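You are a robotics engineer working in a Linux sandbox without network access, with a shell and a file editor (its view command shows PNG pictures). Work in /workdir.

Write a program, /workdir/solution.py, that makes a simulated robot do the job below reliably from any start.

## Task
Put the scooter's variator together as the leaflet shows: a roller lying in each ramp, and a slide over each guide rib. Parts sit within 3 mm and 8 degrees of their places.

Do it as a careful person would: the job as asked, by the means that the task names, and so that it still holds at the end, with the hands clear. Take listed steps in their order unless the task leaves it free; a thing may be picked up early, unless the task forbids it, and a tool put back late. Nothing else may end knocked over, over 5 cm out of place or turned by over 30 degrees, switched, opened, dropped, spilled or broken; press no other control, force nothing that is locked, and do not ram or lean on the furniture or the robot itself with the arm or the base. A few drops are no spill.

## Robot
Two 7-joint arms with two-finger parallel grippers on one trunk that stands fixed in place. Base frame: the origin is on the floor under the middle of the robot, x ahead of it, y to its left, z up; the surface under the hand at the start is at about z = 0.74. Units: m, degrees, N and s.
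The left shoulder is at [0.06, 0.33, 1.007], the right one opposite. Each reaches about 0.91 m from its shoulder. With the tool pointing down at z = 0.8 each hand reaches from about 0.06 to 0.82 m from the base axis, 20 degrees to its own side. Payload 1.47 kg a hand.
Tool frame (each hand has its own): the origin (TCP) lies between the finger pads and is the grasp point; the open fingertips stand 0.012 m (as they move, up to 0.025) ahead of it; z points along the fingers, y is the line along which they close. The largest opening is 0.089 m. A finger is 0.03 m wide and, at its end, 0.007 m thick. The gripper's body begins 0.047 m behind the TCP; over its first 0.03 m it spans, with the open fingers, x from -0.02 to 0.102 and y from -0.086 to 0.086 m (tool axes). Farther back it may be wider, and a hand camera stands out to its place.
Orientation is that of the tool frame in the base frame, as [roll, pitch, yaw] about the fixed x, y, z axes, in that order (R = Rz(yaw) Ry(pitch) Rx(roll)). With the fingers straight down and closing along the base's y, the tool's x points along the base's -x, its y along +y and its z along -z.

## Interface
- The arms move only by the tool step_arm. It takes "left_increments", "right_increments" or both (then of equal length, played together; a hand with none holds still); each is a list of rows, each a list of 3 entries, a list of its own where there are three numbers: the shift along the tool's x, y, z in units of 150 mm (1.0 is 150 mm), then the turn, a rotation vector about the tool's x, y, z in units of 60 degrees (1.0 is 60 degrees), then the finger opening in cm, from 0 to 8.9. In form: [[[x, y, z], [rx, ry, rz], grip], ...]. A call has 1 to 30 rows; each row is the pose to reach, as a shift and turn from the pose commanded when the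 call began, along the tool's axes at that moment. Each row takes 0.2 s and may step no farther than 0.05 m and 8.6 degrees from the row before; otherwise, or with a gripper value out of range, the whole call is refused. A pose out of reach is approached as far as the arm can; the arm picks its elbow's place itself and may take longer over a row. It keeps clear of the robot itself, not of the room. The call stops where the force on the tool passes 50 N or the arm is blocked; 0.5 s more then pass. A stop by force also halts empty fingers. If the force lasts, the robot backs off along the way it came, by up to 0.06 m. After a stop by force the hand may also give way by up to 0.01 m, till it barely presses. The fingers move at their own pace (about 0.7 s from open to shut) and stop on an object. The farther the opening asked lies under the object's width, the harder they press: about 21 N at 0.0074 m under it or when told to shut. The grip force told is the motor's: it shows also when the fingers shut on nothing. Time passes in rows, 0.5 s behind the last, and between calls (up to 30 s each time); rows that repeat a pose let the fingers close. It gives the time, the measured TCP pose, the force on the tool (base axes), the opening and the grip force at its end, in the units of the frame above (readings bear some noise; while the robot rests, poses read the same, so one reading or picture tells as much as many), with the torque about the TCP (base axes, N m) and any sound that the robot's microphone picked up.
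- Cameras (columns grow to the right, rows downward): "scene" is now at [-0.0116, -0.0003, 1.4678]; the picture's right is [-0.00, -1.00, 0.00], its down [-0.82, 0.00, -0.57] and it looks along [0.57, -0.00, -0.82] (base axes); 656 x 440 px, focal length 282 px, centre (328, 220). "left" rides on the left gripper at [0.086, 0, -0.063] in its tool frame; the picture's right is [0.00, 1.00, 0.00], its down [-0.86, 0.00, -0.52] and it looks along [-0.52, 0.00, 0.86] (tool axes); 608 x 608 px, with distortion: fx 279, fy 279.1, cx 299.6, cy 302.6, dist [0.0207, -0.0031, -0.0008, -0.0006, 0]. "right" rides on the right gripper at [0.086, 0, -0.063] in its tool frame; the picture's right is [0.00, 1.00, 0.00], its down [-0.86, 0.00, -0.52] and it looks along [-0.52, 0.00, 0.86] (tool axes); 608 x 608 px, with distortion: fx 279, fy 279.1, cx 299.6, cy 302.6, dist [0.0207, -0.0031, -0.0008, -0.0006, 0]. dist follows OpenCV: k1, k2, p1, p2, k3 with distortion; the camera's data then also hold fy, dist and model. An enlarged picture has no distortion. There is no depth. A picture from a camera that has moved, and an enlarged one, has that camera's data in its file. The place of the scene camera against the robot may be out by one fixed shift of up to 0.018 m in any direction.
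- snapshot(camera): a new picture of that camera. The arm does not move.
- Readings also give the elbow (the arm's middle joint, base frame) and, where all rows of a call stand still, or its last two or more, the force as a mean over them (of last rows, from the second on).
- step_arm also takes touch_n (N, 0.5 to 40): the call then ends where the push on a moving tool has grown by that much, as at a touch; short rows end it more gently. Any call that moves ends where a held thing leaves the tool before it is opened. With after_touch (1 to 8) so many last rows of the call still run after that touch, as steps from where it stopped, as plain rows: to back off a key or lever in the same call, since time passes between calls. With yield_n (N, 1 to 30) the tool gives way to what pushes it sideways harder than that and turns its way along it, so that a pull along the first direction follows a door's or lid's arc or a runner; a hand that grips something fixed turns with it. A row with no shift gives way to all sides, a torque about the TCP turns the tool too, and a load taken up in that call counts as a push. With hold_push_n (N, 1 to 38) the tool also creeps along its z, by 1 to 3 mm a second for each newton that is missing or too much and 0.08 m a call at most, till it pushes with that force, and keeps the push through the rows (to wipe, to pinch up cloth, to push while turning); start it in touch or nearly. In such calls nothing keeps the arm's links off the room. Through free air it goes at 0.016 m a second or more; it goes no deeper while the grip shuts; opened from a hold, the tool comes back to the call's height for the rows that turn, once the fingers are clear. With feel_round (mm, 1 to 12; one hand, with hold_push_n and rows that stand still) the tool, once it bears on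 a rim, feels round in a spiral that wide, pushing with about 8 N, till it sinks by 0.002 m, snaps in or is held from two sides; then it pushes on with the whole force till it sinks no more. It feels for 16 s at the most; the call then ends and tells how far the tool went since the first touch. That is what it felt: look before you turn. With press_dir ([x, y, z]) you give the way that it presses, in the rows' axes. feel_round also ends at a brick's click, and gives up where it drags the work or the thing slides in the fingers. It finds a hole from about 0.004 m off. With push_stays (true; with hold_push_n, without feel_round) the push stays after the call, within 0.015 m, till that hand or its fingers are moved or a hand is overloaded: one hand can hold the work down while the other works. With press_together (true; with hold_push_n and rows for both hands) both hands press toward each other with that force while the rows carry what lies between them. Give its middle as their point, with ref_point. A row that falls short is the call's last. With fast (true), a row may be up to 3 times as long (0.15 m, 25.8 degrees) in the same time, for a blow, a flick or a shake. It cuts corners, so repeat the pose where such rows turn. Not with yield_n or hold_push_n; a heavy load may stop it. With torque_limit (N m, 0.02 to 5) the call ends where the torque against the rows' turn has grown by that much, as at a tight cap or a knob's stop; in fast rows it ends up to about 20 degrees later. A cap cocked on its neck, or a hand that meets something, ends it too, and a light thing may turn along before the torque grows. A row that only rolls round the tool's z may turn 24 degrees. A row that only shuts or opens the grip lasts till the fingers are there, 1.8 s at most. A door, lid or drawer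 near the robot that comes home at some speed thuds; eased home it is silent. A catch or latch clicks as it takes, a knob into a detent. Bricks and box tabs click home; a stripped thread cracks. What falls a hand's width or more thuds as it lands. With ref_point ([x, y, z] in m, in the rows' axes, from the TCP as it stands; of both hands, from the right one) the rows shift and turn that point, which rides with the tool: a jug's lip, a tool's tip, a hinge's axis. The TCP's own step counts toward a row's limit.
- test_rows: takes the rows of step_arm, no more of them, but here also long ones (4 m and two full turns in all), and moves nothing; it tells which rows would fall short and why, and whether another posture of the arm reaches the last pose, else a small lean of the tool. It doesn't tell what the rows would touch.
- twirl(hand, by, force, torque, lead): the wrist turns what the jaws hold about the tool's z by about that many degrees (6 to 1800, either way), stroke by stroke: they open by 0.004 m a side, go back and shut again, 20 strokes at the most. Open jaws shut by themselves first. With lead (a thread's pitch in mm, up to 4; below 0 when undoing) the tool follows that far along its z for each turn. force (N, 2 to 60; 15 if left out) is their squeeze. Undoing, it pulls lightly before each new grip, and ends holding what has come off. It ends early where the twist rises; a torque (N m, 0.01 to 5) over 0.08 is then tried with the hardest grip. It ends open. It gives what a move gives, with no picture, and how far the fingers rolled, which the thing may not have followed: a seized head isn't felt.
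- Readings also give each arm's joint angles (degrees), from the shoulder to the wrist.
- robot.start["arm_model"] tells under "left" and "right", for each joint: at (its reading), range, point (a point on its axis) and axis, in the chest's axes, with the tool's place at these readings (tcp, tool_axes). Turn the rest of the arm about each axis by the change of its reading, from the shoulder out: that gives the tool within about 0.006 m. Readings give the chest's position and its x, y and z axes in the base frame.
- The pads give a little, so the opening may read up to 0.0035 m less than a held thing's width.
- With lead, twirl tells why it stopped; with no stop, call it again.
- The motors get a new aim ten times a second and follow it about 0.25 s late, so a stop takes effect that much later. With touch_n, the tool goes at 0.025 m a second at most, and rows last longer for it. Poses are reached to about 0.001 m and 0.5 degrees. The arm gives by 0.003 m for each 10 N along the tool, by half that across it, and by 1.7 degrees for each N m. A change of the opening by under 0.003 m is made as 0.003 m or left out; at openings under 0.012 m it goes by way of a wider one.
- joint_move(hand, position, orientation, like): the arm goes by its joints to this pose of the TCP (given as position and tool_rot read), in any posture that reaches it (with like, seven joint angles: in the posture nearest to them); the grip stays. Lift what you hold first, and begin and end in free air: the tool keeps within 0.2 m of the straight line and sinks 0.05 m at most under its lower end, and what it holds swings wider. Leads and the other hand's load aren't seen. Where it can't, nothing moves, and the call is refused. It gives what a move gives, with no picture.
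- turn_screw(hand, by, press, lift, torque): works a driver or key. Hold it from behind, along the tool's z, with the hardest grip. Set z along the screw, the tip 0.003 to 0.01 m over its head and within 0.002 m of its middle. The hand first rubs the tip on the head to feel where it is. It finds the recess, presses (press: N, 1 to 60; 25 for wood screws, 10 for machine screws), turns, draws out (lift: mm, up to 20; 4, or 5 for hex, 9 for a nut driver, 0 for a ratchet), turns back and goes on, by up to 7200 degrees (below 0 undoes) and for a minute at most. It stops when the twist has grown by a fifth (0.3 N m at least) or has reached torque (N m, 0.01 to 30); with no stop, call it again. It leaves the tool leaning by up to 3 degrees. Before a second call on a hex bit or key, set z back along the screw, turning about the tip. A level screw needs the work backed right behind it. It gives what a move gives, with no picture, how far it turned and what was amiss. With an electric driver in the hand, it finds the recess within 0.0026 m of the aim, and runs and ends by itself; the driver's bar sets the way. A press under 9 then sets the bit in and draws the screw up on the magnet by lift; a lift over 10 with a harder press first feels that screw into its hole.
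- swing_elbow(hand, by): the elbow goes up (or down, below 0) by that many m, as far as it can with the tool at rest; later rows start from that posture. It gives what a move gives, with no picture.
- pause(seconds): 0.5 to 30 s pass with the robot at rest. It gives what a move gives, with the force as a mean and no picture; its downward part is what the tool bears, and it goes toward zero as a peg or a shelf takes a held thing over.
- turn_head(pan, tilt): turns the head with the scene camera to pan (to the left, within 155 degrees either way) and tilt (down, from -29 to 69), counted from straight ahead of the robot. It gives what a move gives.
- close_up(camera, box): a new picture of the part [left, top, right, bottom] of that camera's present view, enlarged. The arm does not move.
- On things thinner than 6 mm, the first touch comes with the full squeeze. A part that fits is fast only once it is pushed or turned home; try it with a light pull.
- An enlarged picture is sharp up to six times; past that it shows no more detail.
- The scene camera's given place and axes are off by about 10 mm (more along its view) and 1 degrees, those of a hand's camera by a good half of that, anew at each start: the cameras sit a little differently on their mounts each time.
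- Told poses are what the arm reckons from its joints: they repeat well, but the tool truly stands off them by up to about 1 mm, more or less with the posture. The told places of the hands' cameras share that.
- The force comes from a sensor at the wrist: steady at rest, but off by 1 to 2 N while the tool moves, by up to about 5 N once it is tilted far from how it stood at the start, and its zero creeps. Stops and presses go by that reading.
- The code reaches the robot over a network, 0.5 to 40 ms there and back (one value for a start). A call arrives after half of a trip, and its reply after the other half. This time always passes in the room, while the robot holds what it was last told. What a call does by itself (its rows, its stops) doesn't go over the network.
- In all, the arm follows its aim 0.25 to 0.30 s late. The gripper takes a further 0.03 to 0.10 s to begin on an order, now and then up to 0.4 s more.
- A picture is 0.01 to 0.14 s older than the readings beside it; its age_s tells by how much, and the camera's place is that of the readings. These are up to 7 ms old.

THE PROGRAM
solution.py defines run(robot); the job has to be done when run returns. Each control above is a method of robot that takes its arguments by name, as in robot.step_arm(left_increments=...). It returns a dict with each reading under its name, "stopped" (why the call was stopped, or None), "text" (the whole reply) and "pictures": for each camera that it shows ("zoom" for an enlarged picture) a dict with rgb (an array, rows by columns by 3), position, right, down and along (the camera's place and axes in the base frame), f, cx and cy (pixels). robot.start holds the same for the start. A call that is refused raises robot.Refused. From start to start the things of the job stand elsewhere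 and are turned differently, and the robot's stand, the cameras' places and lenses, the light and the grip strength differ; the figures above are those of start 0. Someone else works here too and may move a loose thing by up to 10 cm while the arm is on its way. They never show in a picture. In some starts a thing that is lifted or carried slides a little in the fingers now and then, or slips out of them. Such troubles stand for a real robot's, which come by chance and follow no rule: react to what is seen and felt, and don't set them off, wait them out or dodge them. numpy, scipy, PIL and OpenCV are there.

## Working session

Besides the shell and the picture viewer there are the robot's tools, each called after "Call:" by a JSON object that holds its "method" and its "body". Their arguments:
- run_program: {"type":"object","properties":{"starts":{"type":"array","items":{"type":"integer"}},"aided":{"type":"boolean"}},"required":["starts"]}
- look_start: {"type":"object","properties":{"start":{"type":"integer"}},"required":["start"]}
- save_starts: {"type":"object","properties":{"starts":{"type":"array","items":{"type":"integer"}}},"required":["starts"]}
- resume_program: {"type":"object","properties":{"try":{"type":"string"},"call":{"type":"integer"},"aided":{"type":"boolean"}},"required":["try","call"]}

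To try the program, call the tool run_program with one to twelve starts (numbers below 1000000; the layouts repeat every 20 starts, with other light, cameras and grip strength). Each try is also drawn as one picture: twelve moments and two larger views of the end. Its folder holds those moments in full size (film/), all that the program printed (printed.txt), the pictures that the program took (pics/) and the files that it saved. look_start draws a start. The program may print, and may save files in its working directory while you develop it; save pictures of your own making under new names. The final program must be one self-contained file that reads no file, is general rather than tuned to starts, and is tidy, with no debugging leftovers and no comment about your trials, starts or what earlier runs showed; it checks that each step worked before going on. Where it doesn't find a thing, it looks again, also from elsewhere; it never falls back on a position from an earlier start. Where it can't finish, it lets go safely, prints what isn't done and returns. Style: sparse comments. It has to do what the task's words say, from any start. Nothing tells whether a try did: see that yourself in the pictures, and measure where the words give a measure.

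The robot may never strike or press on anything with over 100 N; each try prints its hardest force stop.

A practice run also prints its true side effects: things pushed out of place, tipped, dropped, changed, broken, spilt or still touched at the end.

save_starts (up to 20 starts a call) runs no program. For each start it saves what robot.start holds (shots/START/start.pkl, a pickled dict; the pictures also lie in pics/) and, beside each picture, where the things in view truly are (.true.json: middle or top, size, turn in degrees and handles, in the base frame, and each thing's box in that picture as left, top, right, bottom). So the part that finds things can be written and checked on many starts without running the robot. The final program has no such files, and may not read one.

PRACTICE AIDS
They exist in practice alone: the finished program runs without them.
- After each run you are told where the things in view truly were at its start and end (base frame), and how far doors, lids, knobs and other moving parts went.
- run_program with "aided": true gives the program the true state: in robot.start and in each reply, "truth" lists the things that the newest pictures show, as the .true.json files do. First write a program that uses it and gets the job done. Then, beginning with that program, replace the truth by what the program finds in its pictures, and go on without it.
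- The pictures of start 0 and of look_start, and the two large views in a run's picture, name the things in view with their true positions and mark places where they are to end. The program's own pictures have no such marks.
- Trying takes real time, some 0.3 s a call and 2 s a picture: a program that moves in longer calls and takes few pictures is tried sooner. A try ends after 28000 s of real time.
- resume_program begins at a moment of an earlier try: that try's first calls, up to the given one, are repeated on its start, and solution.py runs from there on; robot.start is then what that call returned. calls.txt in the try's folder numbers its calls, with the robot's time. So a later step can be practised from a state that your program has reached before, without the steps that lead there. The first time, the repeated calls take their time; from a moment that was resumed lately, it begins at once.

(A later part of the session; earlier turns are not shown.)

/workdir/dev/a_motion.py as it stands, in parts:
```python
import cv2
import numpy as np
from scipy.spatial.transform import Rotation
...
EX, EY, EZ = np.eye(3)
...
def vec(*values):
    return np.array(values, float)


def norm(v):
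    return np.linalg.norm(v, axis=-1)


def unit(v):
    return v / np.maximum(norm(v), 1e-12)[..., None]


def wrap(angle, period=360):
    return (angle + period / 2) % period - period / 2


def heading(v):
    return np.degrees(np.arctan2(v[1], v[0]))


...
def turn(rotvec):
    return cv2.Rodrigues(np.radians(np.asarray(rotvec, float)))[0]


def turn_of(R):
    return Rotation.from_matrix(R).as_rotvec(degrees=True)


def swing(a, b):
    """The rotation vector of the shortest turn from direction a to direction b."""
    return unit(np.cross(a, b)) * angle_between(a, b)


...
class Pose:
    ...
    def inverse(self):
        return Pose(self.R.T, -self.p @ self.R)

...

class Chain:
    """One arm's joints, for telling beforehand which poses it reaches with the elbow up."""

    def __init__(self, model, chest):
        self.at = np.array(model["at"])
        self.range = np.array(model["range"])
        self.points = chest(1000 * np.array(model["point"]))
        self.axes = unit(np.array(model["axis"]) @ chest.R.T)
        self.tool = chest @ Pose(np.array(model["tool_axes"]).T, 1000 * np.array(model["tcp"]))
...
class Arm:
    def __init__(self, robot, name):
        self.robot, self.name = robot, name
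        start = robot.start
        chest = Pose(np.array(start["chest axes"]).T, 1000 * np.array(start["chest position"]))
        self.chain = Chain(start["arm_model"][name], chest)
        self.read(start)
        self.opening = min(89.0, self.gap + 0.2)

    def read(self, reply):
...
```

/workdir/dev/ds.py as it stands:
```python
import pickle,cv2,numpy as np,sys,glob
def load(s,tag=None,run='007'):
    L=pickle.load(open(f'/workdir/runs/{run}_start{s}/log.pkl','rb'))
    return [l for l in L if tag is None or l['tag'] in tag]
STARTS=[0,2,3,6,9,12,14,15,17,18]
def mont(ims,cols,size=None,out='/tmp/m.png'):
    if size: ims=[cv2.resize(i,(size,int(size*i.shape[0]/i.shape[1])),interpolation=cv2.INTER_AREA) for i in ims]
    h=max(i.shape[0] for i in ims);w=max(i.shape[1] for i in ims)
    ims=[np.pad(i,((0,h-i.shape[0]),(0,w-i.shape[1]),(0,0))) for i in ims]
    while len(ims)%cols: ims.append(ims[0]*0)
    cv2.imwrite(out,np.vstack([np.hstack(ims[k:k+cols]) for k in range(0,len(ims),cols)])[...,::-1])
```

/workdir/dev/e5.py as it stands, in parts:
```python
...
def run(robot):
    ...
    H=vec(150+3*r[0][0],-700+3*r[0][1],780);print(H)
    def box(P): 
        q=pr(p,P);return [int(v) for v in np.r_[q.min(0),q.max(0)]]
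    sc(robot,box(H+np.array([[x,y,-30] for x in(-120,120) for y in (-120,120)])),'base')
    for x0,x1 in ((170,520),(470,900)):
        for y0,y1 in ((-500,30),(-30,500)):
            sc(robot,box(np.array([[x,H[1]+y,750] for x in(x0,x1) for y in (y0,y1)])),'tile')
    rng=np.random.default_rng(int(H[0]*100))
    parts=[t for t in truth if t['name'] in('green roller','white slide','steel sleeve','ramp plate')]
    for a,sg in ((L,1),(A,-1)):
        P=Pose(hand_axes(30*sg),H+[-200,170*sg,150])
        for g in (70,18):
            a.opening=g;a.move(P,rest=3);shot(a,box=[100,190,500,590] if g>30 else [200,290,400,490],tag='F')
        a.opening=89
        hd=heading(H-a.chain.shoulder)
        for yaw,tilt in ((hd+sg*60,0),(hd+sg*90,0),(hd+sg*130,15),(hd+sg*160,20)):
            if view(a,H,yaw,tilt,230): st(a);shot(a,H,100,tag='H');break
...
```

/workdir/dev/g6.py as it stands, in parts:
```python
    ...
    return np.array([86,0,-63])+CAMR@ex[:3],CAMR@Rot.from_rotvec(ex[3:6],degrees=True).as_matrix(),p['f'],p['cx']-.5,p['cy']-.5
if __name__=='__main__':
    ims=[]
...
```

```bash
cd /workdir/dev && cat > b_shapes.py <<'E'


def outline(corners, spacing):
    """Points along a line through corners; each row of edges holds a point and its direction."""
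    edges = []
    for a, b in zip(np.array(corners, float), np.array(corners[1:], float)):
        count = max(1, round(norm(b - a) / spacing))
        edges += [np.r_[a + (k + 0.5) / count * (b - a), unit(b - a)] for k in range(count)]
    return np.array(edges)


def rectangle(x, y, half_x, half_y, z, spacing):
    signs = [(1, 1), (-1, 1), (-1, -1), (1, -1), (1, 1)]
    return outline([(x + i * half_x, y + j * half_y, z) for i, j in signs], spacing)


def circle(radius, z, spacing, start=0, end=360):
    count = max(6, round(np.radians(end - start) * radius / spacing))
    a = np.radians(start + (np.arange(count) + 0.5) / count * (end - start))
    return np.c_[radius * np.cos(a), radius * np.sin(a), z + 0 * a, -np.sin(a), np.cos(a), 0 * a]


def mirrored(*edges):
    edges = np.vstack(edges)
    return np.r_[edges, edges * [1, -1, 1, 1, -1, 1]]


def placed(edges, pose):
    return np.c_[pose(edges[:, :3]), edges[:, 3:] @ pose.R.T]


def repeated(edges, angles):
    return np.vstack([placed(edges, Pose(turn(EZ * a))) for a in angles])


def inside(*distances):
    """The signed distance to what lies inside several faces that stand square to each other."""
    return np.sqrt(sum(np.maximum(d, 0) ** 2 for d in distances)) + np.minimum(reduce(np.maximum, distances), 0)


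def either(*distances):
    return reduce(np.minimum, distances)


def between(value, low, high):
    return np.maximum(low - value, value - high)


def sector(x, y, count, first=0):
    """Coordinates along and beside the nearest of count spokes."""
    a = np.radians(wrap(np.degrees(np.arctan2(y, x)) - first, 360 / count))
    r = np.hypot(x, y)
    return r * np.cos(a), abs(r * np.sin(a))


class Shape:
    """A body's sharp edges, its barrels round z (radius, from, to) and the signed distance to it."""
    barrels = ()
    grain = 0.6

    def __init__(self, *edges):
        self.edges = np.vstack(edges)
        self.radius = norm(self.edges[:, :3]).max()

    def edges_from(self, eye):
        edges = [self.edges]
        for radius, low, high in self.barrels:
            aside = np.degrees(np.arccos(radius / max(radius, norm(eye[:2]))))
            side = outline([(radius, 0, low), (radius, 0, high)], 2 * self.grain)
            edges.append(repeated(side, heading(eye) + vec(aside, -aside)))
        return np.vstack(edges)


class Base(Shape):
    grain = 1.5

    def __init__(self):
        half = np.r_[rectangle(64, 0, 12, 9, 30, 5), mirrored(circle(6.2, 13, 4) + [73, 63, 0, 0, 0, 0])]
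        super().__init__(rectangle(0, 0, 85, 75, 8, 4), repeated(half, (0, 180)))

    def distance(self, x, y, z):
        x, y = abs(x), abs(y)
        return either(inside(x - 85, y - 75, z - 8), inside(np.hypot(x - 73, y - 63) - 6.5, z - 13),
                      inside(between(x, 52, 76), y - 9, z - 30), inside(np.hypot(x - 65, y) - 6, z - 34))


class Housing(Shape):
    grain = 0.9
    barrels = [(7, 46, 68)]
    ribs = (0, 120, 240)
    ramps = (30, 90, 150, 210, 270, 330)

    def __init__(self):
        wall = mirrored(outline([(20, 8.65, 41), (46, 8.65, 41)], 4), outline([(20, 9.9, 41), (46, 9.9, 41)], 4))
        rib = mirrored(outline([(39, 2.07, 42), (39, 2.07, 58), (50.5, 2.07, 58), (50.5, 2.07, 46)], 2),
                       outline([(39, 0.86, 61), (50.5, 0.86, 61)], 2))
        super().__init__(circle(50.5, 46, 3), circle(47.5, 46, 3), circle(56, 24, 4), circle(50.5, 30, 6),
                         circle(13, 42, 3), circle(15.3, 42, 3), circle(5.5, 71, 2),
                         repeated(wall, self.ramps), repeated(rib, self.ribs))

    def distance(self, x, y, z):
        r = np.hypot(x, y)
        out, beside = sector(x, y, 6, 30)
        rib_out, rib_beside = sector(x, y, 3)
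        return either(np.maximum(inside(between(r, 12, 56), z - 30), 0.74 * (r - 56) + 0.68 * (z - 24)),
                      inside(between(r, 47.5, 50.5), z - 46), inside(between(r, 12.05, 16), z - 42),
                      np.maximum(inside(r - 7, z - 71), 0.7 * (r + z - 76.5)),
                      inside(between(r, 16, 48), between(beside, 8.65, 9.9), z - 41),
                      inside(between(r, 16, 48), beside - 9, 0.85 * (z - 30) - 0.53 * (out - 29.5)),
                      inside(between(rib_out, 39, 50.5), rib_beside - np.clip(25.3 - 0.4 * z, 0.9, 2.07), z - 61))


class Board(Shape):
    grain = 2.5

    def __init__(self, half_x, half_y, strips):
        self.blocks = [(0, 0, half_x, half_y, 9)] + strips
        super().__init__(*[rectangle(*block, 6) for block in self.blocks])

    def distance(self, x, y, z):
        return either(*[inside(abs(x - bx) - hx, abs(y - by) - hy, z - top) for bx, by, hx, hy, top in self.blocks])


class Fingers(Shape):
    def __init__(self, gap):
        self.half, self.tip = gap / 2, fingertip(gap)
        lines = [[(16.2, 6.97, -4.8), (16.2, 6.97, -20)], [(16.2, 2.5, -1.83), (16.2, 6.5, -1.83)],
                 [(-12, 0, -1), (12, 0, -1)], [(-13.98, 0, -6), (-13.98, 0, -38)],
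                 [(9.79, 9.5, -12.42), (9.79, 12.5, -12.42)], [(9.79, 12.94, -14), (9.79, 12.94, -34)]]
        edges = [outline(line, norm(np.subtract(*line)) / 10) for line in lines]
        super().__init__(mirrored(np.vstack(edges) + [0, self.half, self.tip, 0, 0, 0]))
        self.radius += 10

    def distance(self, x, y, z):
        x, y, z = abs(x), abs(y) - self.half, z - self.tip
        return either(inside(x - 13.9, between(y, 0, 6.9), between(z, -45, -1)),
                      inside(x - 8, between(y, 6, 12.9), between(z, -60, -12)))


class Sleeve(Shape):
    name = "sleeve"
    barrels = [(12, -17, 17)]

    def __init__(self):
        super().__init__(*[circle(r, side * z, 2) for side in (1, -1) for r, z in ((12, 18), (7.3, 18), (11, 19), (8.3, 19))])

    def distance(self, x, y, z):
        wall, end = between(np.hypot(x, y), 7.3, 12), abs(z) - 19
        return np.maximum(inside(wall, end), 0.7 * (wall + end + 1))


class Roller(Shape):
    name = "roller"
    grain = 0.5
    barrels = [(9, -5.5, 5.5)]

    def __init__(self):
        super().__init__(*[circle(r, side * z, 1.5) for side in (1, -1) for r, z in ((9, 6), (8, 7), (6, 7), (2.4, 7))])

    def distance(self, x, y, z):
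        wall, end = np.hypot(x, y) - 9, abs(z) - 7
        return np.maximum(inside(wall, end), 0.7 * (wall + end + 1))


class Plate(Shape):
    name = "ramp plate"
    grain = 1.2
    barrels = [(14, 1, 10)]

    def __init__(self):
        rims = [np.r_[circle(46, z, 3, 9, 111), mirrored(outline([(33.5, 0, z), (33.5, 6.75, z), (45.5, 6.75, z)], 1.5))]
                for z in (0, -3)]
        super().__init__(repeated(np.vstack(rims), Housing.ribs), circle(13.1, 11, 3), circle(14, 10, 3),
                         circle(8.1, 11, 3), circle(7.25, 10, 3), circle(14, 0, 3))

    def distance(self, x, y, z):
        r = np.hypot(x, y)
        out, beside = sector(x, y, 3)
        disc = np.maximum(between(r, 7.25, 46), -inside(33.5 - out, beside - 6.75))
        wall = between(r, 7.25, 14)
        return either(inside(disc, between(z, -3, 0)), np.maximum(inside(wall, between(z, -3, 11)), 0.7 * (wall + z - 10)))


class Slide(Shape):
    """The slot opens toward x; the tapered stem points to -z."""
    name = "slide"

    def __init__(self):
        back, front, top, neck, taper = -6.25, 6.25, 8.5, -2.6, -5.4
        lines = [[(back, 0, top), (back, 8.84, top), (4.55, 8.84, top), (4.55, 6.56, top), (front, 6.56, top),
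                  (front, 2.23, top), (-1.45, 2.23, top), (-1.45, 0, top)],
                 [(back, 8.84, top), (back, 8.84, neck), (4.55, 8.84, neck), (4.55, 8.84, top)],
                 [(back, 8.84, neck), (back, 6.56, neck), (back, 6.56, taper), (-4.55, 4.86, -top), (-4.55, 0, -top)],
                 [(-4.55, 4.86, -top), (front, 4.86, -top), (front, 6.56, taper), (front, 6.56, top)],
                 [(front, 4.86, -top), (front, 3.43, -top), (front, 2.23, taper), (front, 2.23, top)],
                 [(back, 0, taper), (back, 6.56, taper), (front, 6.56, taper)],
                 [(4.55, 8.84, neck), (4.55, 6.56, neck)]]
        super().__init__(mirrored(*[outline(line, 1.3) for line in lines]))

    def distance(self, x, y, z):
        y, taper = abs(y), np.maximum(-5.4 - z, 0) / 3.1
        stem = inside(between(x, 1.7 * taper - 6.25, 6.25), y - 6.56 + 1.7 * taper, abs(z) - 8.5)
        head = inside(between(x, -6.25, 4.55), y - 8.84, between(z, -2.6, 8.5))
        return np.maximum(either(stem, head), -inside(-1.45 - x, y - 2.23 - 1.2 * taper))


BASE, HOUSING, SLEEVE, ROLLER, PLATE, SLIDE = Base(), Housing(), Sleeve(), Roller(), Plate(), Slide()
BOARDS = [Board(75, 100, [(x + dx, y, 2, 10, 12) for x in (-35, 35) for dx in (-8.75, 8.75) for y in (-65, 0, 65)]),
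          Board(80, 120, [(x, 62.5, 4, 35, 17) for x in (-22, 22)])]


class Thing:
    def __init__(self, shape, pose, score=0.0):
        self.shape, self.pose, self.score = shape, pose, score

    def distance(self, points):
        return self.shape.distance(*np.moveaxis(self.pose.local(points), -1, 0))

    def hides(self, points, eye, margin=-0.06):
        rays = unit(eye - points)
        hidden = np.zeros(len(points), bool)
        depth = np.full(len(points), 0.4)
        live = np.flatnonzero(norm(np.cross(self.pose.p - points, rays)) < self.shape.radius + 2)
        limit = ((self.pose.p - points) * rays).sum(1) + self.shape.radius
        while len(live):
            gap = self.distance(points[live] + depth[live, None] * rays[live])
            hidden[live] = gap < margin
            depth[live] += np.maximum(gap, 0.5 + 0.05 * depth[live])
            live = live[~hidden[live] & (depth[live] < limit[live])]
        return hidden

    def edges_from(self, eye, others=()):
        edges = placed(self.shape.edges_from(self.pose.local(eye)), self.pose)
        edges = edges[norm(np.cross(edges[:, 3:], unit(eye - edges[:, :3]))) > 0.25]
        edges = edges[~self.hides(edges[:, :3], eye)]
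        for other in others:
            edges = edges[~other.hides(edges[:, :3], eye)]
        return edges
E
cat > c_vision.py <<'E'


class Picture:
    def __init__(self, data, correction=Pose()):
        axes = Rotation.from_matrix(np.array([data["right"], data["down"], data["along"]]).T).as_matrix()
        self.told = Pose(axes, 1000 * np.array(data["position"]))
        self.eye = self.told @ correction
        self.f, self.centre = data["f"], vec(data["cx"], data["cy"]) - 0.5
        self.rgb = cv2.GaussianBlur(np.asarray(data["rgb"], np.float32), (0, 0), 0.8)
        self.size = vec(*self.rgb.shape[1::-1])

    def project(self, points):
        local = self.eye.local(points)
        return local[..., :2] / np.maximum(local[..., 2:], 1) * self.f + self.centre

    def shows(self, points, margin=4):
        uv = self.project(points)
        return ((uv > margin) & (uv < self.size - margin)).all(-1)

    def scale(self, point):
        return self.f / self.eye.local(point)[2]

    def at_height(self, points, z):
        """Where the lines of sight through points meet a level plane."""
        rays = points - self.eye.p
        return self.eye.p + rays * ((z - self.eye.p[2]) / rays[..., 2:])

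    def sample(self, uv, cell=1.0):
        rgb = self.rgb if cell < 1.5 else cv2.GaussianBlur(self.rgb, (0, 0), 0.4 * cell)
        return cv2.remap(rgb, uv.astype(np.float32), None, cv2.INTER_CUBIC, borderMode=cv2.BORDER_REPLICATE)

    def trace(self, edges):
        uv = self.project(edges[:, :3])
        along = unit(self.project(edges[:, :3] + 0.01 * edges[:, 3:]) - uv)
        return uv, along, along[:, ::-1] * [-1, 1]

    def nearest_steps(self, uv, along, across, reach):
        """How many pixels across each edge the likeliest step in colour lies; nan where there is none."""
        offsets = np.arange(-np.ceil(reach) - 1, np.ceil(reach) + 1.1, 0.5)
        lines = [self.sample((uv + k * along)[:, None] + offsets[:, None] * across[:, None]) for k in (-1.5, 0, 1.5)]
        profile = sum(lines) / 3
        light = profile[:, 1:-1].mean(2) + 30
        step = norm(profile[:, 2:] - profile[:, :-2]) / light
        askew = norm(lines[0] - lines[2])[:, 1:-1] / 3 / light
        before, peak, after = step[:, :-2], step[:, 1:-1], step[:, 2:]
        found = (peak > before) & (peak >= after) & (peak > 0.025) & (askew[:, 1:-1] < 0.6 * peak)
        best = (found * np.sqrt(peak) * np.exp(-1.4 * (offsets[2:-2] / reach) ** 2)).argmax(1)
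        pick = np.arange(len(uv)), best
        fine = 0.25 * (before - after)[pick] / np.minimum((before - 2 * peak + after)[pick], -1e-9)
        return np.where(found[pick], offsets[2 + best] + fine, np.nan)

    def edge_field(self, point, grain, half):
        """The edges' directions (as doubled angles) round a point, in cells of grain mm."""
        cell = self.scale(point) * grain
        steps = np.arange(-half, half + 1) * cell
        patch = np.log(np.maximum(self.sample(self.project(point) + np.dstack(np.meshgrid(steps, steps)), cell), 0) + 25)
        gy, gx = np.gradient(patch, axis=(0, 1))
        field = np.dstack([(gx * gx - gy * gy).sum(2), 2 * (gx * gy).sum(2)])
        field /= (gx * gx + gy * gy).sum(2, keepdims=True) + 0.05 ** 2
        return cv2.GaussianBlur(field, (0, 0), 0.8)


def match(picture, shape, point, turns, reach, others=()):
    """The shape in each of the turns, shifted across the view to where it suits the picture; best first."""
    grain = max(shape.grain, 0.8 / picture.scale(point))
    half, shift = int(1.3 * shape.radius / grain) + 2, int(reach / grain) + 1
    field = picture.edge_field(point, grain, half + shift)
    things = []
    for R in turns:
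        uv, _, (nx, ny) = [a.T for a in picture.trace(Thing(shape, Pose(R, point)).edges_from(picture.eye.p, others))]
        cells = np.round((uv.T - picture.project(point)) / (grain * picture.scale(point))).astype(int)
        u, v = np.clip(cells + half, 0, 2 * half).T
        template = np.zeros((2 * half + 1, 2 * half + 1, 2), np.float32)
        np.add.at(template, (v, u), np.c_[nx * nx - ny * ny, 2 * nx * ny])
        _, score, _, at = cv2.minMaxLoc(cv2.matchTemplate(field, template, cv2.TM_CCORR))
        moved = point + picture.eye.R[:, :2] @ (vec(*at) - shift) * grain
        things.append(Thing(shape, Pose(R, picture.at_height(moved, point[2])), score / (len(u) + 10)))
    return sorted(things, key=lambda thing: -thing.score)


def refine(views, pose, reach, spread, others=(), axes=np.eye(3)):
    """Draw a pose onto the edges in views (pairs of picture and shape). spread tells how far it may shift along and
    turn about the axes. Gives the pose and the share of the edges that the pictures bear out."""
    start = pose
    hold = np.kron(np.eye(2), axes.T) / np.array(spread, float)[:, None]
    for share in (1, 1, 0.7, 0.5, 0.35, 0.25, 0.15, 0.1):
        slopes, misses, hits = [], [], []
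        for picture, shape in views:
            edges = Thing(shape, pose).edges_from(picture.eye.p, others)
            edges = edges[picture.shows(edges[:, :3])]
            if len(edges) < 15:
                return start, 0.0
            pixels = max(2.5, reach * share * picture.scale(pose.p))
            uv, along, across = picture.trace(edges)
            miss = picture.nearest_steps(uv, along, across, pixels)
            local = picture.eye.local(edges[:, :3])
            slope = np.c_[across, -(across * local[:, :2]).sum(1) / local[:, 2]] @ picture.eye.R.T * picture.f / local[:, 2:]
            weight = np.nan_to_num(0.5 / (1 + (miss / (0.5 * pixels)) ** 2))
            slopes.append(np.c_[slope, np.radians(np.cross(edges[:, :3] - pose.p, slope))] * weight[:, None])
            misses.append(np.nan_to_num(miss) * weight)
            hits.append(np.nan_to_num(np.exp(-0.5 * (miss / max(1, 0.18 * picture.scale(pose.p))) ** 2)))
        back = hold @ np.r_[start.p - pose.p, turn_of(start.R @ pose.R.T)]
        step = np.linalg.lstsq(np.vstack(slopes + [hold]), np.concatenate(misses + [back]), rcond=None)[0]
        pose = Pose(turn(step[3:]) @ pose.R, pose.p + step[:3])
    return pose, np.concatenate(hits).mean()


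def locate(picture, shape, point, turns, reach, spread, others=(), tries=5):
    found = [refine([(picture, shape)], thing.pose, 3 * shape.grain, spread, others)
             for thing in match(picture, shape, point, turns, reach, others)[:tries]]
    return Thing(shape, *max(found, key=lambda fit: fit[1]))
E
python3 - <<'E'
s=open('a_motion.py').read()
s=s.replace("import cv2\n","from functools import reduce\n\nimport cv2\n",1)
s=s.replace("class Chain:",'''MOUNT = Pose(np.array([[0, 1, 0], [-0.85585, 0, -0.51723], [-0.51723, 0, 0.85585]]).T, (86.3, 0, -62.85))


def fingertip(gap):
    """How far the fingertips stand ahead of the TCP at an opening."""
    return np.sqrt(55.5 ** 2 - (gap / 2 - 9) ** 2) - 30.47


class Chain:''')
open('a_motion.py','w').write(s)
E
cat > t1.py <<'E'
import time
exec(''.join(open(f).read() for f in ('a_motion.py','b_shapes.py','c_vision.py')))
from ds import *
np.set_printoptions(suppress=True,precision=2,linewidth=160)
def draw(pic,things,others=()):
    im=np.clip(pic.rgb,0,255).astype('u1').copy()
    for t in things:
        for u,v in pic.project(t.edges_from(pic.eye.p,others)[:,:3]): cv2.circle(im,(int(u*16),int(v*16)),20,(255,0,255),-1,cv2.LINE_AA,4)
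    return im
def calib(F):
    views=[]
    for l in F:
        p=Picture(l['pic']);p.eye=MOUNT;views.append((p,Fingers(l['gap']*1000)))
    p,sh=views[1];ray=unit(vec(0,0,15)-MOUNT.p);c=[]
    for d in range(-18,19,4):
        t=match(p,sh,d*ray,[np.eye(3)],14)[0]
        q=t.pose.p-MOUNT.p;q=MOUNT.p+q*p.scale(t.pose.p)/p.scale(d*ray)
        c.append((t.score,Pose(None,q)))
    c.sort(key=lambda a:-a[0]);out=[]
    for _,P in c[:3]:
        P,_=refine(views[1:],P,1.5,[9,9,9,.05,.05,.05]);out.append(refine(views,P,1,[5,5,5,1,1,1]))
    P,sc=max(out,key=lambda a:a[1])
    return MOUNT.inverse()@P.inverse()@MOUNT,sc
if __name__=='__main__':
  C={}
  for s in STARTS:
    L=load(s);tr=L[0]['truth']
    for h in('left','right'):
        t0=time.time();c,sc=calib([l for l in L if l['tag']=='F' and l['hand']==h]);C[s,h]=c
        l=[l for l in L if l['tag']=='H' and l['hand']==h][0];p=Picture(l['pic'],c);t1=time.time()
        g=p.at_height(p.eye(np.r_[(p.size/2-p.centre)/p.f,1]),780)-EZ*40
        H=locate(p,HOUSING,g,[turn(EZ*a) for a in range(0,120,4)],45,[20,20,20,5,5,5],tries=3)
        print(s,h,c.p,turn_of(c.R),round(sc,2),'| H',H.pose.p,swing(EZ,H.pose.R[:,2])[:2],round(heading(H.pose.R[:,0]),2),round(H.score,2),round(t1-t0,1),round(time.time()-t1,1))
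  pickle.dump({k:(v.R,v.p) for k,v in C.items()},open('cal.pkl','wb'))
E
python3 t1.py
```

```text
0 left [-7.7   0.37  4.12] [-0.35  0.17  0.16] 0.85 | H [535.51 -35.37 740.56] [-0.07  0.28] 30.2 0.79 0.4 0.6
0 right [  3.01   2.38 -12.43] [-0.36 -0.56 -0.03] 0.83 | H [537.51 -34.76 740.49] [-1.17  0.3 ] 28.93 0.56 0.4 0.6
2 left [1.58 3.56 6.72] [-0.75  0.1  -0.03] 0.83 | H [583.43  68.17 739.05] [1.02 1.04] 31.92 0.32 0.4 0.7
2 right [ 6.24 -0.32  0.97] [ 0.21 -0.12 -0.35] 0.8 | H [584.21  67.5  739.28] [-1.09 -0.7 ] 28.43 0.32 0.4 0.7
3 left [4.74 6.15 4.77] [ 0.28 -0.67  0.4 ] 0.57 | H [536.17 -85.49 737.88] [-0.35  0.69] 29.88 0.77 0.4 0.7
3 right [-3.33 -2.31  4.5 ] [ 0.16 -0.28 -0.28] 0.84 | H [536.4  -84.45 739.43] [-0.05  0.27] 30.21 0.82 0.4 0.7
6 left [ 3.2  -0.72  4.22] [-0.52 -0.75  0.11] 0.82 | H [635.52  64.2  739.72] [2.68 0.  ] 32.19 0.46 0.4 0.7
6 right [1.91 2.55 9.02] [-0.77 -0.28 -0.17] 0.85 | H [634.61  62.2  739.6 ] [-0.61 -0.3 ] 27.61 0.31 0.4 0.7
9 left [-3.62  1.59 -0.48] [-0.47 -0.32  0.08] 0.83 | H [535.37 119.18 738.46] [2.03 0.5 ] 28.48 0.32 0.4 0.7
9 right [5.05 2.18 3.4 ] [-0.47 -0.04 -0.1 ] 0.85 | H [537.85 114.08 738.64] [-0.56 -1.47] 31.25 0.48 0.4 0.7
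12 left [ 0.25 -0.6  -9.67] [-0.14  0.19 -0.32] 0.85 | H [486.27  14.36 739.94] [0.02 0.03] 30.02 0.75 0.4 0.7
12 right [  2.53  -1.83 -11.29] [-0.15 -0.04 -0.3 ] 0.84 | H [484.92  14.65 740.32] [-1.16  1.38] 28.57 0.57 0.4 0.7
14 left [ -4.95  -4.99 -13.78] [ 0.59  0.12 -0.33] 0.89 | H [533.58 116.07 738.79] [-0.8  -0.08] 31.58 0.29 0.4 0.7
14 right [-1.82  0.56 -1.47] [-0.1  -0.44 -0.49] 0.87 | H [532.92 112.71 739.62] [-1.91 -0.53] 31.08 0.38 0.4 0.7
15 left [-1.42 -4.45  7.82] [ 0.36  0.51 -0.08] 0.82 | H [485.02 -35.63 739.21] [-0.1  0.5] 30.24 0.8 0.4 0.6
15 right [-2.46 -3.45 -6.71] [ 0.5  -0.26  0.25] 0.86 | H [486.37 -31.78 739.13] [ 0.21 -0.39] 31.89 0.29 0.4 0.7
17 left [ 2.27 -0.18  4.19] [-0.02 -0.12 -0.27] 0.82 | H [435.06 -35.81 741.29] [-0.8   0.99] 29.16 0.54 0.4 0.7
17 right [ 2.75 -1.32 -5.99] [0.24 0.03 0.25] 0.88 | H [436.22 -35.54 739.66] [-1.23  0.79] 28.8 0.59 0.4 0.6
18 left [ 1.45 -3.15  3.67] [-0.08  0.16  0.58] 0.84 | H [635.43 -36.   739.44] [-0.17  0.42] 29.85 0.8 0.4 0.7
18 right [ 7.01 -1.71  1.19] [0.52 0.32 0.23] 0.82 | H [635.27 -34.38 739.32] [0.06 0.43] 29.89 0.71 0.4 0.7
```

```bash
cd /workdir/dev && sed -i 's/found \* np.sqrt(peak) \* np.exp(-1.4 \* (offsets\[2:-2\] \/ reach) \*\* 2)/found * peak \/ (peak + 0.05) * np.exp(-1.5 * abs(offsets[2:-2]) \/ reach)/' c_vision.py && python3 t1.py | cut -c1-170
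```

```text
0 left [-7.7   0.36  4.11] [-0.35  0.17  0.16] 0.86 | H [535.49 -35.37 740.56] [-0.07  0.3 ] 30.2 0.79 0.4 0.7
0 right [  3.01   2.38 -12.43] [-0.35 -0.56 -0.03] 0.83 | H [537.34 -34.93 740.55] [-1.63  0.53] 28.52 0.53 0.4 0.7
2 left [1.59 3.57 6.72] [-0.75  0.1  -0.03] 0.83 | H [583.29  68.01 739.19] [0.91 1.05] 31.9 0.31 0.4 0.7
2 right [ 6.23 -0.32  0.96] [ 0.21 -0.12 -0.35] 0.8 | H [583.32  69.44 739.97] [ 0.99 -0.03] 31.52 0.3 0.4 0.7
3 left [4.79 6.1  4.78] [ 0.25 -0.7   0.4 ] 0.58 | H [536.24 -85.54 737.91] [-0.37  0.69] 29.86 0.77 0.4 0.7
3 right [-3.34 -2.29  4.5 ] [ 0.17 -0.28 -0.28] 0.85 | H [536.16 -84.23 740.  ] [-0.08  0.72] 30.64 0.54 0.4 0.7
6 left [ 3.2  -0.72  4.22] [-0.52 -0.75  0.11] 0.82 | H [635.57  64.05 739.79] [ 2.51 -0.12] 32.13 0.46 0.4 0.7
6 right [1.91 2.56 9.02] [-0.77 -0.28 -0.17] 0.85 | H [634.61  62.03 739.42] [-0.98 -0.26] 27.94 0.33 0.4 0.6
9 left [-3.63  1.58 -0.47] [-0.47 -0.31  0.08] 0.82 | H [535.31 118.66 738.67] [1.36 0.3 ] 28.37 0.32 0.4 0.6
9 right [5.07 2.18 3.4 ] [-0.46 -0.05 -0.1 ] 0.86 | H [538.06 113.9  738.57] [-0.88 -1.92] 31.29 0.47 0.4 0.7
12 left [ 0.25 -0.6  -9.67] [-0.14  0.18 -0.32] 0.85 | H [486.22  14.33 739.98] [-0.02  0.03] 29.96 0.74 0.4 0.7
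12 right [  2.53  -1.82 -11.29] [-0.14 -0.04 -0.3 ] 0.84 | H [484.96  14.77 740.47] [-1.09  1.3 ] 28.49 0.56 0.4 0.7
14 left [ -4.97  -4.99 -13.78] [ 0.58  0.13 -0.33] 0.89 | H [533.41 116.   738.99] [-0.87  0.01] 31.61 0.29 0.4 0.7
14 right [-1.83  0.56 -1.47] [-0.1  -0.44 -0.49] 0.87 | H [532.57 113.3  739.81] [-1.29 -0.17] 31.05 0.37 0.4 0.7
15 left [-1.42 -4.46  7.82] [ 0.35  0.5  -0.08] 0.82 | H [484.97 -35.56 739.13] [-0.05  0.59] 30.31 0.77 0.4 0.7
15 right [-2.46 -3.45 -6.71] [ 0.5  -0.26  0.25] 0.86 | H [487.11 -31.88 738.38] [ 0.03 -0.85] 31.92 0.3 0.4 0.7
17 left [ 2.28 -0.18  4.19] [-0.02 -0.12 -0.27] 0.82 | H [434.7  -35.62 741.68] [-0.85  1.16] 28.79 0.47 0.4 0.7
17 right [ 2.75 -1.33 -5.98] [0.24 0.04 0.25] 0.88 | H [436.1  -35.6  739.77] [-1.45  0.94] 28.61 0.58 0.5 0.7
18 left [ 1.31 -4.43  4.45] [-0.8   0.18  0.45] 0.84 | H [637.43 -35.12 739.79] [ 0.12 -0.25] 29.97 0.8 0.4 0.7
18 right [ 7.   -1.71  1.19] [0.52 0.32 0.23] 0.82 | H [635.2  -34.24 739.59] [0.33 0.46] 30.33 0.62 0.4 0.7
```

```bash
cd /workdir/dev && cat > t2.py <<'E'
from t1 import *
C={k:Pose(*v) for k,v in pickle.load(open('cal.pkl','rb')).items()}
if __name__=='__main__':
  ims=[]
  for s,h in((2,'left'),(0,'left')):
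    l=[l for l in load(s) if l['tag']=='H' and l['hand']==h][0];p=Picture(l['pic'],C[s,h])
    g=p.at_height(p.eye(np.r_[(p.size/2-p.centre)/p.f,1]),780)-EZ*40
    M=match(p,HOUSING,g,[turn(EZ*a) for a in range(0,120,2)],45)
    for m in M[:4]:print(m.pose.p,heading(m.pose.R[:,0]),m.score)
    P=M[0].pose
    for k in range(3):
        P,sc=refine([(p,HOUSING)],P,2.7,[20,20,20,5,5,5]);print(P.p,heading(P.R[:,0]),sc)
    ims+=[draw(p,M[:1]),draw(p,[Thing(HOUSING,P)])]
  mont(ims,2)
E
python3 t2.py
```

```text
[583.34  67.48 740.  ] 28.0 0.5628245332094458
[583.34  67.48 740.  ] 29.999999999999996 0.528003326664126
[583.34  67.48 740.  ] 25.999999999999996 0.5123242407988249
[583.34  67.48 740.  ] 32.0 0.47060699213970736
[583.72  67.75 738.68] 27.987728173713393 0.28642378915817895
[583.9   67.86 738.15] 27.94643598441739 0.2904771419385758
[584.65  68.09 737.17] 27.76298967064608 0.2985440745356637
[536.34 -33.37 740.  ] 29.999999999999996 0.5727094895768874
[536.34 -33.37 740.  ] 28.0 0.5411899610497486
[535.73 -34.62 740.  ] 32.0 0.48282279220281865
[536.34 -33.37 740.  ] 25.999999999999996 0.4710929895296066
[535.49 -35.41 740.59] 30.161371181311804 0.7919890239169474
[535.52 -35.39 740.56] 30.179663333792938 0.7919123377628254
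[535.52 -35.39 740.57] 30.179583973466798 0.7914005177852852
```

View /tmp/m.png

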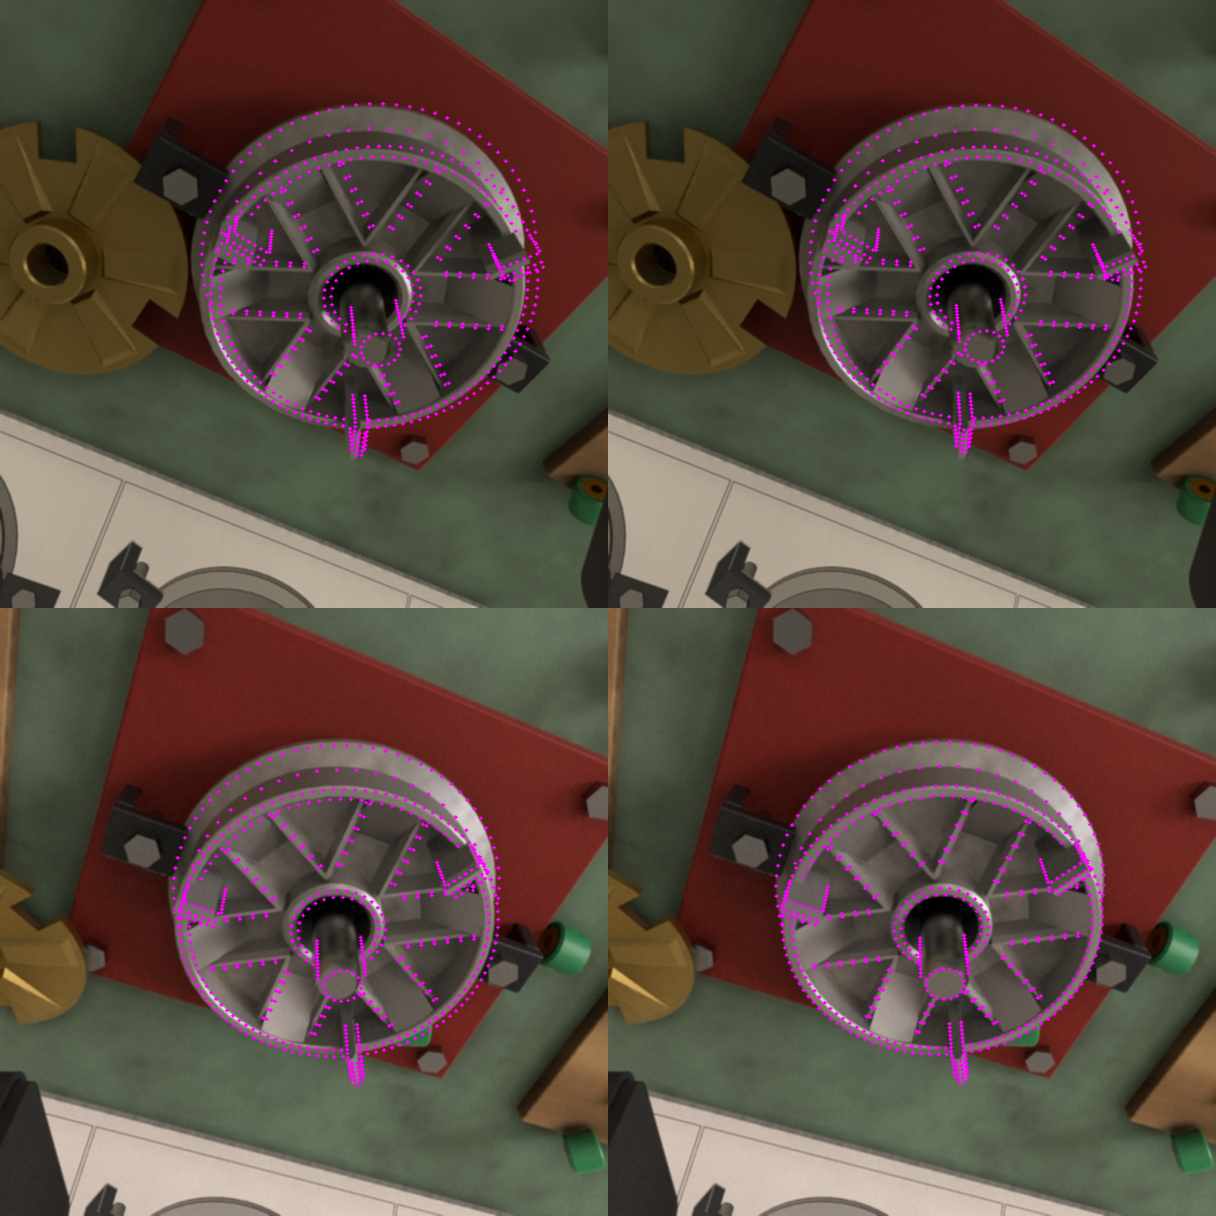

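```bash
cd /workdir/dev && python3 - <<'E'
s=open('c_vision.py').read()
a=s.index("def match(");b=s.index("def refine(")
s=s[:a]+'''def match(picture, shape, point, turns, reach, others=()):
    """The shape in each of the turns, shifted on the level to where it suits the picture; best first."""
    grain = max(shape.grain, 0.8 / picture.scale(point))
    cell = grain * picture.scale(point)
    models = [Thing(shape, Pose(R, point)).edges_from(picture.eye.p, others) for R in turns]
    middle = np.vstack(models + [np.r_[point, EX]])[:, :3].mean(0)
    origin = picture.project(middle)
    half = int(abs(picture.project(np.vstack(models)[:, :3]) - origin).max(initial=0) / cell) + 2
    shift = int(reach / grain) + 1
    field = picture.edge_field(origin, cell, half + shift)
    things = []
    for R, edges in zip(turns, models):
        uv, _, across = picture.trace(edges)
        (u, v), (nx, ny) = np.round((uv - origin) / cell).astype(int).T + half, across.T
        template = np.zeros((2 * half + 1, 2 * half + 1, 2), np.float32)
        np.add.at(template, (v, u), np.c_[nx * nx - ny * ny, 2 * nx * ny])
        _, score, _, at = cv2.minMaxLoc(cv2.matchTemplate(field, template, cv2.TM_CCORR))
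        moved = picture.at_height(origin + (vec(*at) - shift) * cell, middle[2])
        things.append(Thing(shape, Pose(R, point + moved - middle), score / (len(u) + 10)))
    return sorted(things, key=lambda thing: -thing.score)


'''+s[b:]
s=s.replace('''    def at_height(self, points, z):
        """Where the lines of sight through points meet a level plane."""
        rays = points - self.eye.p
''','''    def at_height(self, uv, z):
        rays = (uv - self.centre) / self.f @ self.eye.R[:, :2].T + self.eye.R[:, 2]
''')
s=s.replace('''    def edge_field(self, point, grain, half):
        """The edges' directions (as doubled angles) round a point, in cells of grain mm."""
        cell = self.scale(point) * grain
''','''    def edge_field(self, uv, cell, half):
        """The directions of edges, as doubled angles, on a grid round a pixel."""
''').replace("self.sample(self.project(point) + np.dstack","self.sample(uv + np.dstack")
open('c_vision.py','w').write(s)
s=open('t1.py').read()
s=s.replace("""        q=t.pose.p-MOUNT.p;q=MOUNT.p+q*p.scale(t.pose.p)/p.scale(d*ray)
        c.append((t.score,Pose(None,q)))""","        t=match(p,sh,t.pose.p,[np.eye(3)],3)[0];c.append((t.score,t.pose))").replace("range(-18,19,4)","range(-24,25,4)")
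open('t1.py','w').write(s)
E
python3 t1.py
```

```text
Traceback (most recent call last):
  File "/workdir/dev/t1.py", line 30, in <module>
    g=p.at_height(p.eye(np.r_[(p.size/2-p.centre)/p.f,1]),780)-EZ*40
      ~~~~~~~~~~~^^^^^^^^^^^^^^^^^^^^^^^^^^^^^^^^^^^^^^^^^^^^^
  File "<string>", line 452, in at_height
ValueError: operands could not be broadcast together with shapes (3,) (2,) 
```

```bash
cd /workdir/dev && sed -i 's/p.eye(np.r_\[(p.size\/2-p.centre)\/p.f,1\])/p.size\/2/; s/d\*ray/d*EZ/; s/range(-24,25,4)/range(-18,19,3)/' t1.py t2.py && python3 t1.py
```

```text
0 left [-7.7   0.36  4.11] [-0.35  0.17  0.16] 0.86 | H [535.52 -35.38 740.57] [-0.08  0.27] 30.19 0.79 0.6 0.6
0 right [  3.02   2.38 -12.43] [-0.35 -0.56 -0.03] 0.84 | H [538.12 -34.62 740.02] [-0.26 -0.43] 30.03 0.73 0.5 0.6
2 left [1.58 3.56 6.72] [-0.75  0.1  -0.03] 0.83 | H [585.83  64.73 740.27] [0.13 0.23] 29.53 0.63 0.5 0.6
2 right [ 6.3  -0.33  0.98] [ 0.2  -0.15 -0.34] 0.8 | H [587.05  65.24 738.25] [-1.26 -2.52] 28.36 0.48 0.5 0.6
3 left [4.78 6.11 4.78] [ 0.26 -0.69  0.4 ] 0.58 | H [536.26 -85.52 737.87] [-0.35  0.66] 29.89 0.78 0.5 0.6
3 right [-3.34 -2.3   4.5 ] [ 0.17 -0.28 -0.28] 0.84 | H [536.21 -84.44 739.5 ] [-0.13  0.51] 29.96 0.72 0.5 0.6
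6 left [ 3.2  -0.71  4.22] [-0.51 -0.75  0.11] 0.82 | H [635.38  63.58 739.8 ] [-0.22  0.61] 30.12 0.78 0.5 0.6
6 right [1.91 2.55 9.02] [-0.77 -0.28 -0.17] 0.85 | H [637.98  64.23 739.05] [ 0.49 -0.49] 31.05 0.53 0.5 0.6
9 left [-3.75  1.59 -0.45] [-0.47 -0.26  0.07] 0.83 | H [537.73 115.5  739.85] [ 0.32 -0.12] 30.13 0.81 0.5 0.5
9 right [5.07 2.18 3.41] [-0.47 -0.05 -0.1 ] 0.86 | H [537.98 114.42 738.8 ] [ 0.78 -0.59] 30.95 0.61 0.5 0.6
12 left [ 0.25 -0.6  -9.67] [-0.14  0.19 -0.32] 0.85 | H [486.43  14.78 739.32] [ 0.42 -0.45] 29.31 0.53 0.5 0.5
12 right [  2.53  -1.83 -11.29] [-0.15 -0.04 -0.3 ] 0.84 | H [485.91  14.83 739.63] [-0.19  0.26] 29.83 0.76 0.5 0.6
14 left [ -4.94  -4.99 -13.78] [ 0.58  0.12 -0.33] 0.89 | H [535.26 114.64 739.31] [-0.39  0.48] 31.46 0.44 0.5 0.5
14 right [-1.83  0.56 -1.47] [-0.1  -0.44 -0.49] 0.87 | H [536.54 114.44 739.46] [-0.15  0.1 ] 31.61 0.59 0.5 0.5
15 left [-1.42 -4.46  7.83] [ 0.35  0.5  -0.08] 0.82 | H [485.18 -35.83 738.98] [-0.34  0.46] 30.11 0.74 0.5 0.6
15 right [-2.46 -3.45 -6.71] [ 0.5  -0.26  0.25] 0.86 | H [484.88 -34.99 739.25] [0.01 0.51] 30.11 0.83 0.5 0.6
17 left [ 2.27 -0.19  4.19] [-0.03 -0.12 -0.27] 0.82 | H [436.27 -35.51 740.07] [0.   0.07] 30.04 0.78 0.5 0.6
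17 right [ 2.75 -1.33 -5.99] [0.24 0.04 0.25] 0.88 | H [436.7  -35.23 739.31] [-0.13  0.03] 30.0 0.8 0.5 0.5
18 left [ 1.44 -3.38  3.81] [-0.21  0.16  0.55] 0.85 | H [635.8  -35.79 739.29] [-0.11  0.36] 29.87 0.77 0.5 0.6
18 right [ 7.   -1.71  1.19] [0.52 0.32 0.23] 0.82 | H [635.25 -34.37 739.3 ] [0.02 0.44] 29.78 0.7 0.5 0.6
```

```bash
cd /workdir/dev && python3 - <<'E'
s=open('c_vision.py').read()
a=s.index("        best = (found");b=s.index("    def edge_field")
s=s[:a]+'''        at = offsets[2:-2] + found * 0.25 * (before - after) / np.minimum(before - 2 * peak + after, -1e-9)
        weight = found * peak / (peak + 0.1) * np.exp(-3 * (at / reach) ** 2)
        return np.where(found.any(1), (weight * at).sum(1) / (weight.sum(1) + 1e-9), np.nan)

'''+s[b:]
s=s.replace("(1, 1, 0.7, 0.5, 0.35, 0.25, 0.15, 0.1)","(1, 1, 1, 0.8, 0.6, 0.45, 0.35, 0.25, 0.15, 0.1)")
open('c_vision.py','w').write(s)
E
python3 t1.py
```

```text
0 left [-7.65  0.26  4.14] [-0.41  0.14  0.16] 0.86 | H [535.67 -35.4  740.55] [-0.11  0.26] 30.18 0.82 0.5 0.6
0 right [  3.01   2.38 -12.43] [-0.36 -0.56 -0.03] 0.83 | H [538.15 -34.64 739.94] [-0.27 -0.42] 30.0 0.76 0.5 0.6
2 left [1.58 3.55 6.72] [-0.76  0.1  -0.03] 0.83 | H [586.01  64.84 739.98] [0.15 0.02] 30.01 0.82 0.6 0.6
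2 right [ 6.18 -0.36  0.97] [ 0.19 -0.1  -0.36] 0.8 | H [586.3   65.39 738.37] [-0.33 -0.76] 30.94 0.56 0.5 0.6
3 left [4.75 6.15 4.78] [ 0.28 -0.68  0.4 ] 0.58 | H [536.2  -85.5  737.81] [-0.35  0.7 ] 29.9 0.79 0.5 0.6
3 right [-3.32 -2.33  4.51] [ 0.16 -0.28 -0.28] 0.84 | H [536.26 -84.38 739.31] [0.06 0.49] 30.17 0.86 0.5 0.6
6 left [ 3.21 -0.73  4.23] [-0.53 -0.76  0.11] 0.82 | H [635.45  63.59 739.72] [-0.22  0.57] 30.08 0.82 0.5 0.6
6 right [1.91 2.54 9.02] [-0.78 -0.28 -0.17] 0.85 | H [638.07  64.34 739.23] [ 0.59 -0.35] 30.75 0.66 0.5 0.5
9 left [-3.64  1.55 -0.46] [-0.49 -0.31  0.08] 0.83 | H [537.88 115.38 739.78] [ 0.23 -0.17] 30.04 0.87 0.5 0.6
9 right [5.12 2.16 3.42] [-0.48 -0.07 -0.1 ] 0.86 | H [537.44 114.33 739.15] [ 0.17 -0.06] 30.22 0.77 0.5 0.6
12 left [ 0.25 -0.6  -9.67] [-0.14  0.19 -0.32] 0.85 | H [486.25  14.37 739.88] [0.02 0.07] 30.02 0.77 0.5 0.6
12 right [  2.51  -1.82 -11.28] [-0.15 -0.03 -0.31] 0.84 | H [485.9   14.85 739.52] [-0.15  0.33] 29.85 0.78 0.5 0.6
14 left [ -4.96  -4.98 -13.79] [ 0.59  0.13 -0.33] 0.89 | H [536.05 115.45 738.18] [-0.06  0.02] 29.06 0.49 0.5 0.6
14 right [-1.84  0.52 -1.45] [-0.12 -0.43 -0.49] 0.88 | H [536.58 114.5  739.26] [-0.06  0.1 ] 30.02 0.83 0.5 0.6
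15 left [-1.44 -4.48  7.83] [ 0.34  0.52 -0.07] 0.83 | H [485.08 -35.61 739.2 ] [-0.12  0.46] 30.21 0.84 0.5 0.6
15 right [-2.47 -3.51 -6.69] [ 0.48 -0.26  0.25] 0.86 | H [484.86 -35.01 739.16] [0.05 0.64] 30.11 0.85 0.5 0.6
17 left [ 2.27 -0.17  4.19] [-0.02 -0.12 -0.27] 0.82 | H [436.26 -35.52 740.02] [-0.01  0.09] 30.04 0.8 0.5 0.6
17 right [ 2.75 -1.33 -5.99] [0.24 0.03 0.25] 0.88 | H [436.66 -35.22 739.23] [-0.1   0.11] 29.99 0.83 0.5 0.6
18 left [ 1.4  -3.32  3.78] [-0.18  0.18  0.56] 0.86 | H [635.69 -35.86 739.38] [-0.16  0.39] 29.87 0.83 0.5 0.6
18 right [ 7.   -1.72  1.19] [0.52 0.32 0.23] 0.82 | H [635.28 -34.36 739.22] [0.08 0.42] 29.83 0.78 0.5 0.6
```

```bash
cd /workdir/dev && python3 - <<'E'
s=open('c_vision.py').read()
s=s.replace("    for share in (1, 1, 1, 0.8, 0.6, 0.45, 0.35, 0.25, 0.15, 0.1):\n","    for count in range(30):\n")
s=s.replace("reach * share * picture","reach * picture")
s=s.replace('''pose.p + step[:3])
''','''pose.p + step[:3])
        if count > 20 or abs(np.vstack(slopes) @ step).max() < 0.04 * pixels:
            if pixels == 2.5:
                break
            reach *= 0.55
''')
open('c_vision.py','w').write(s)
E
python3 t1.py | cut -d'|' -f2; cat > t3.py <<'E'
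from t2 import *
ims=[]
for s,h in((3,'left'),(18,'left')):
    for l in load(s,['F']):
        if l['hand']==h:
            p=Picture(l['pic']);p.eye=MOUNT@C[s,h];print(l['gap']);ims.append(draw(p,[Thing(Fingers(l['gap']*1000),Pose())]))
mont(ims,2)
E
python3 t3.py
```

```text
 H [535.63 -35.41 740.52] [-0.12  0.33] 30.2 0.82 0.5 0.6
 H [538.13 -34.65 739.92] [-0.25 -0.36] 30.01 0.75 0.5 0.6
 H [586.02  64.85 739.9 ] [0.12 0.05] 30.02 0.82 0.5 0.7
 H [586.09  65.51 738.7 ] [-0.03  0.2 ] 29.97 0.85 0.5 0.8
 H [536.26 -85.54 737.85] [-0.36  0.71] 29.9 0.79 0.5 0.6
 H [536.24 -84.36 739.26] [0.1  0.54] 30.18 0.87 0.5 0.8
 H [635.44  63.59 739.65] [-0.23  0.61] 30.08 0.82 0.4 0.7
 H [638.02  64.11 739.37] [-0.05 -0.03] 29.93 0.83 0.5 0.9
 H [537.82 115.41 739.73] [ 0.21 -0.12] 30.06 0.87 0.5 0.7
 H [537.45 114.13 739.06] [-0.21 -0.05] 29.94 0.86 0.5 0.8
 H [486.29  14.38 739.83] [0.01 0.08] 30.01 0.78 0.4 0.7
 H [485.86  14.85 739.49] [-0.13  0.4 ] 29.84 0.78 0.4 0.7
 H [538.89 117.82 733.61] [0.17 0.26] 90.09 0.7 0.4 0.7
 H [536.47 114.53 739.23] [0.   0.26] 30.02 0.83 0.4 0.6
 H [485.11 -35.61 739.15] [-0.13  0.51] 30.2 0.83 0.5 0.8
 H [484.84 -35.03 739.09] [0.07 0.73] 30.09 0.85 0.4 0.6
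 H [436.21 -35.53 739.96] [-0.02  0.16] 30.04 0.8 0.4 0.5
 H [436.65 -35.2  739.2 ] [-0.07  0.18] 29.99 0.83 0.4 0.6
 H [635.61 -35.89 739.29] [-0.18  0.48] 29.89 0.83 0.5 0.8
 H [635.13 -34.3  739.19] [0.15 0.57] 29.82 0.78 0.4 0.7
0.0699
0.0179
0.0699
0.0175
```

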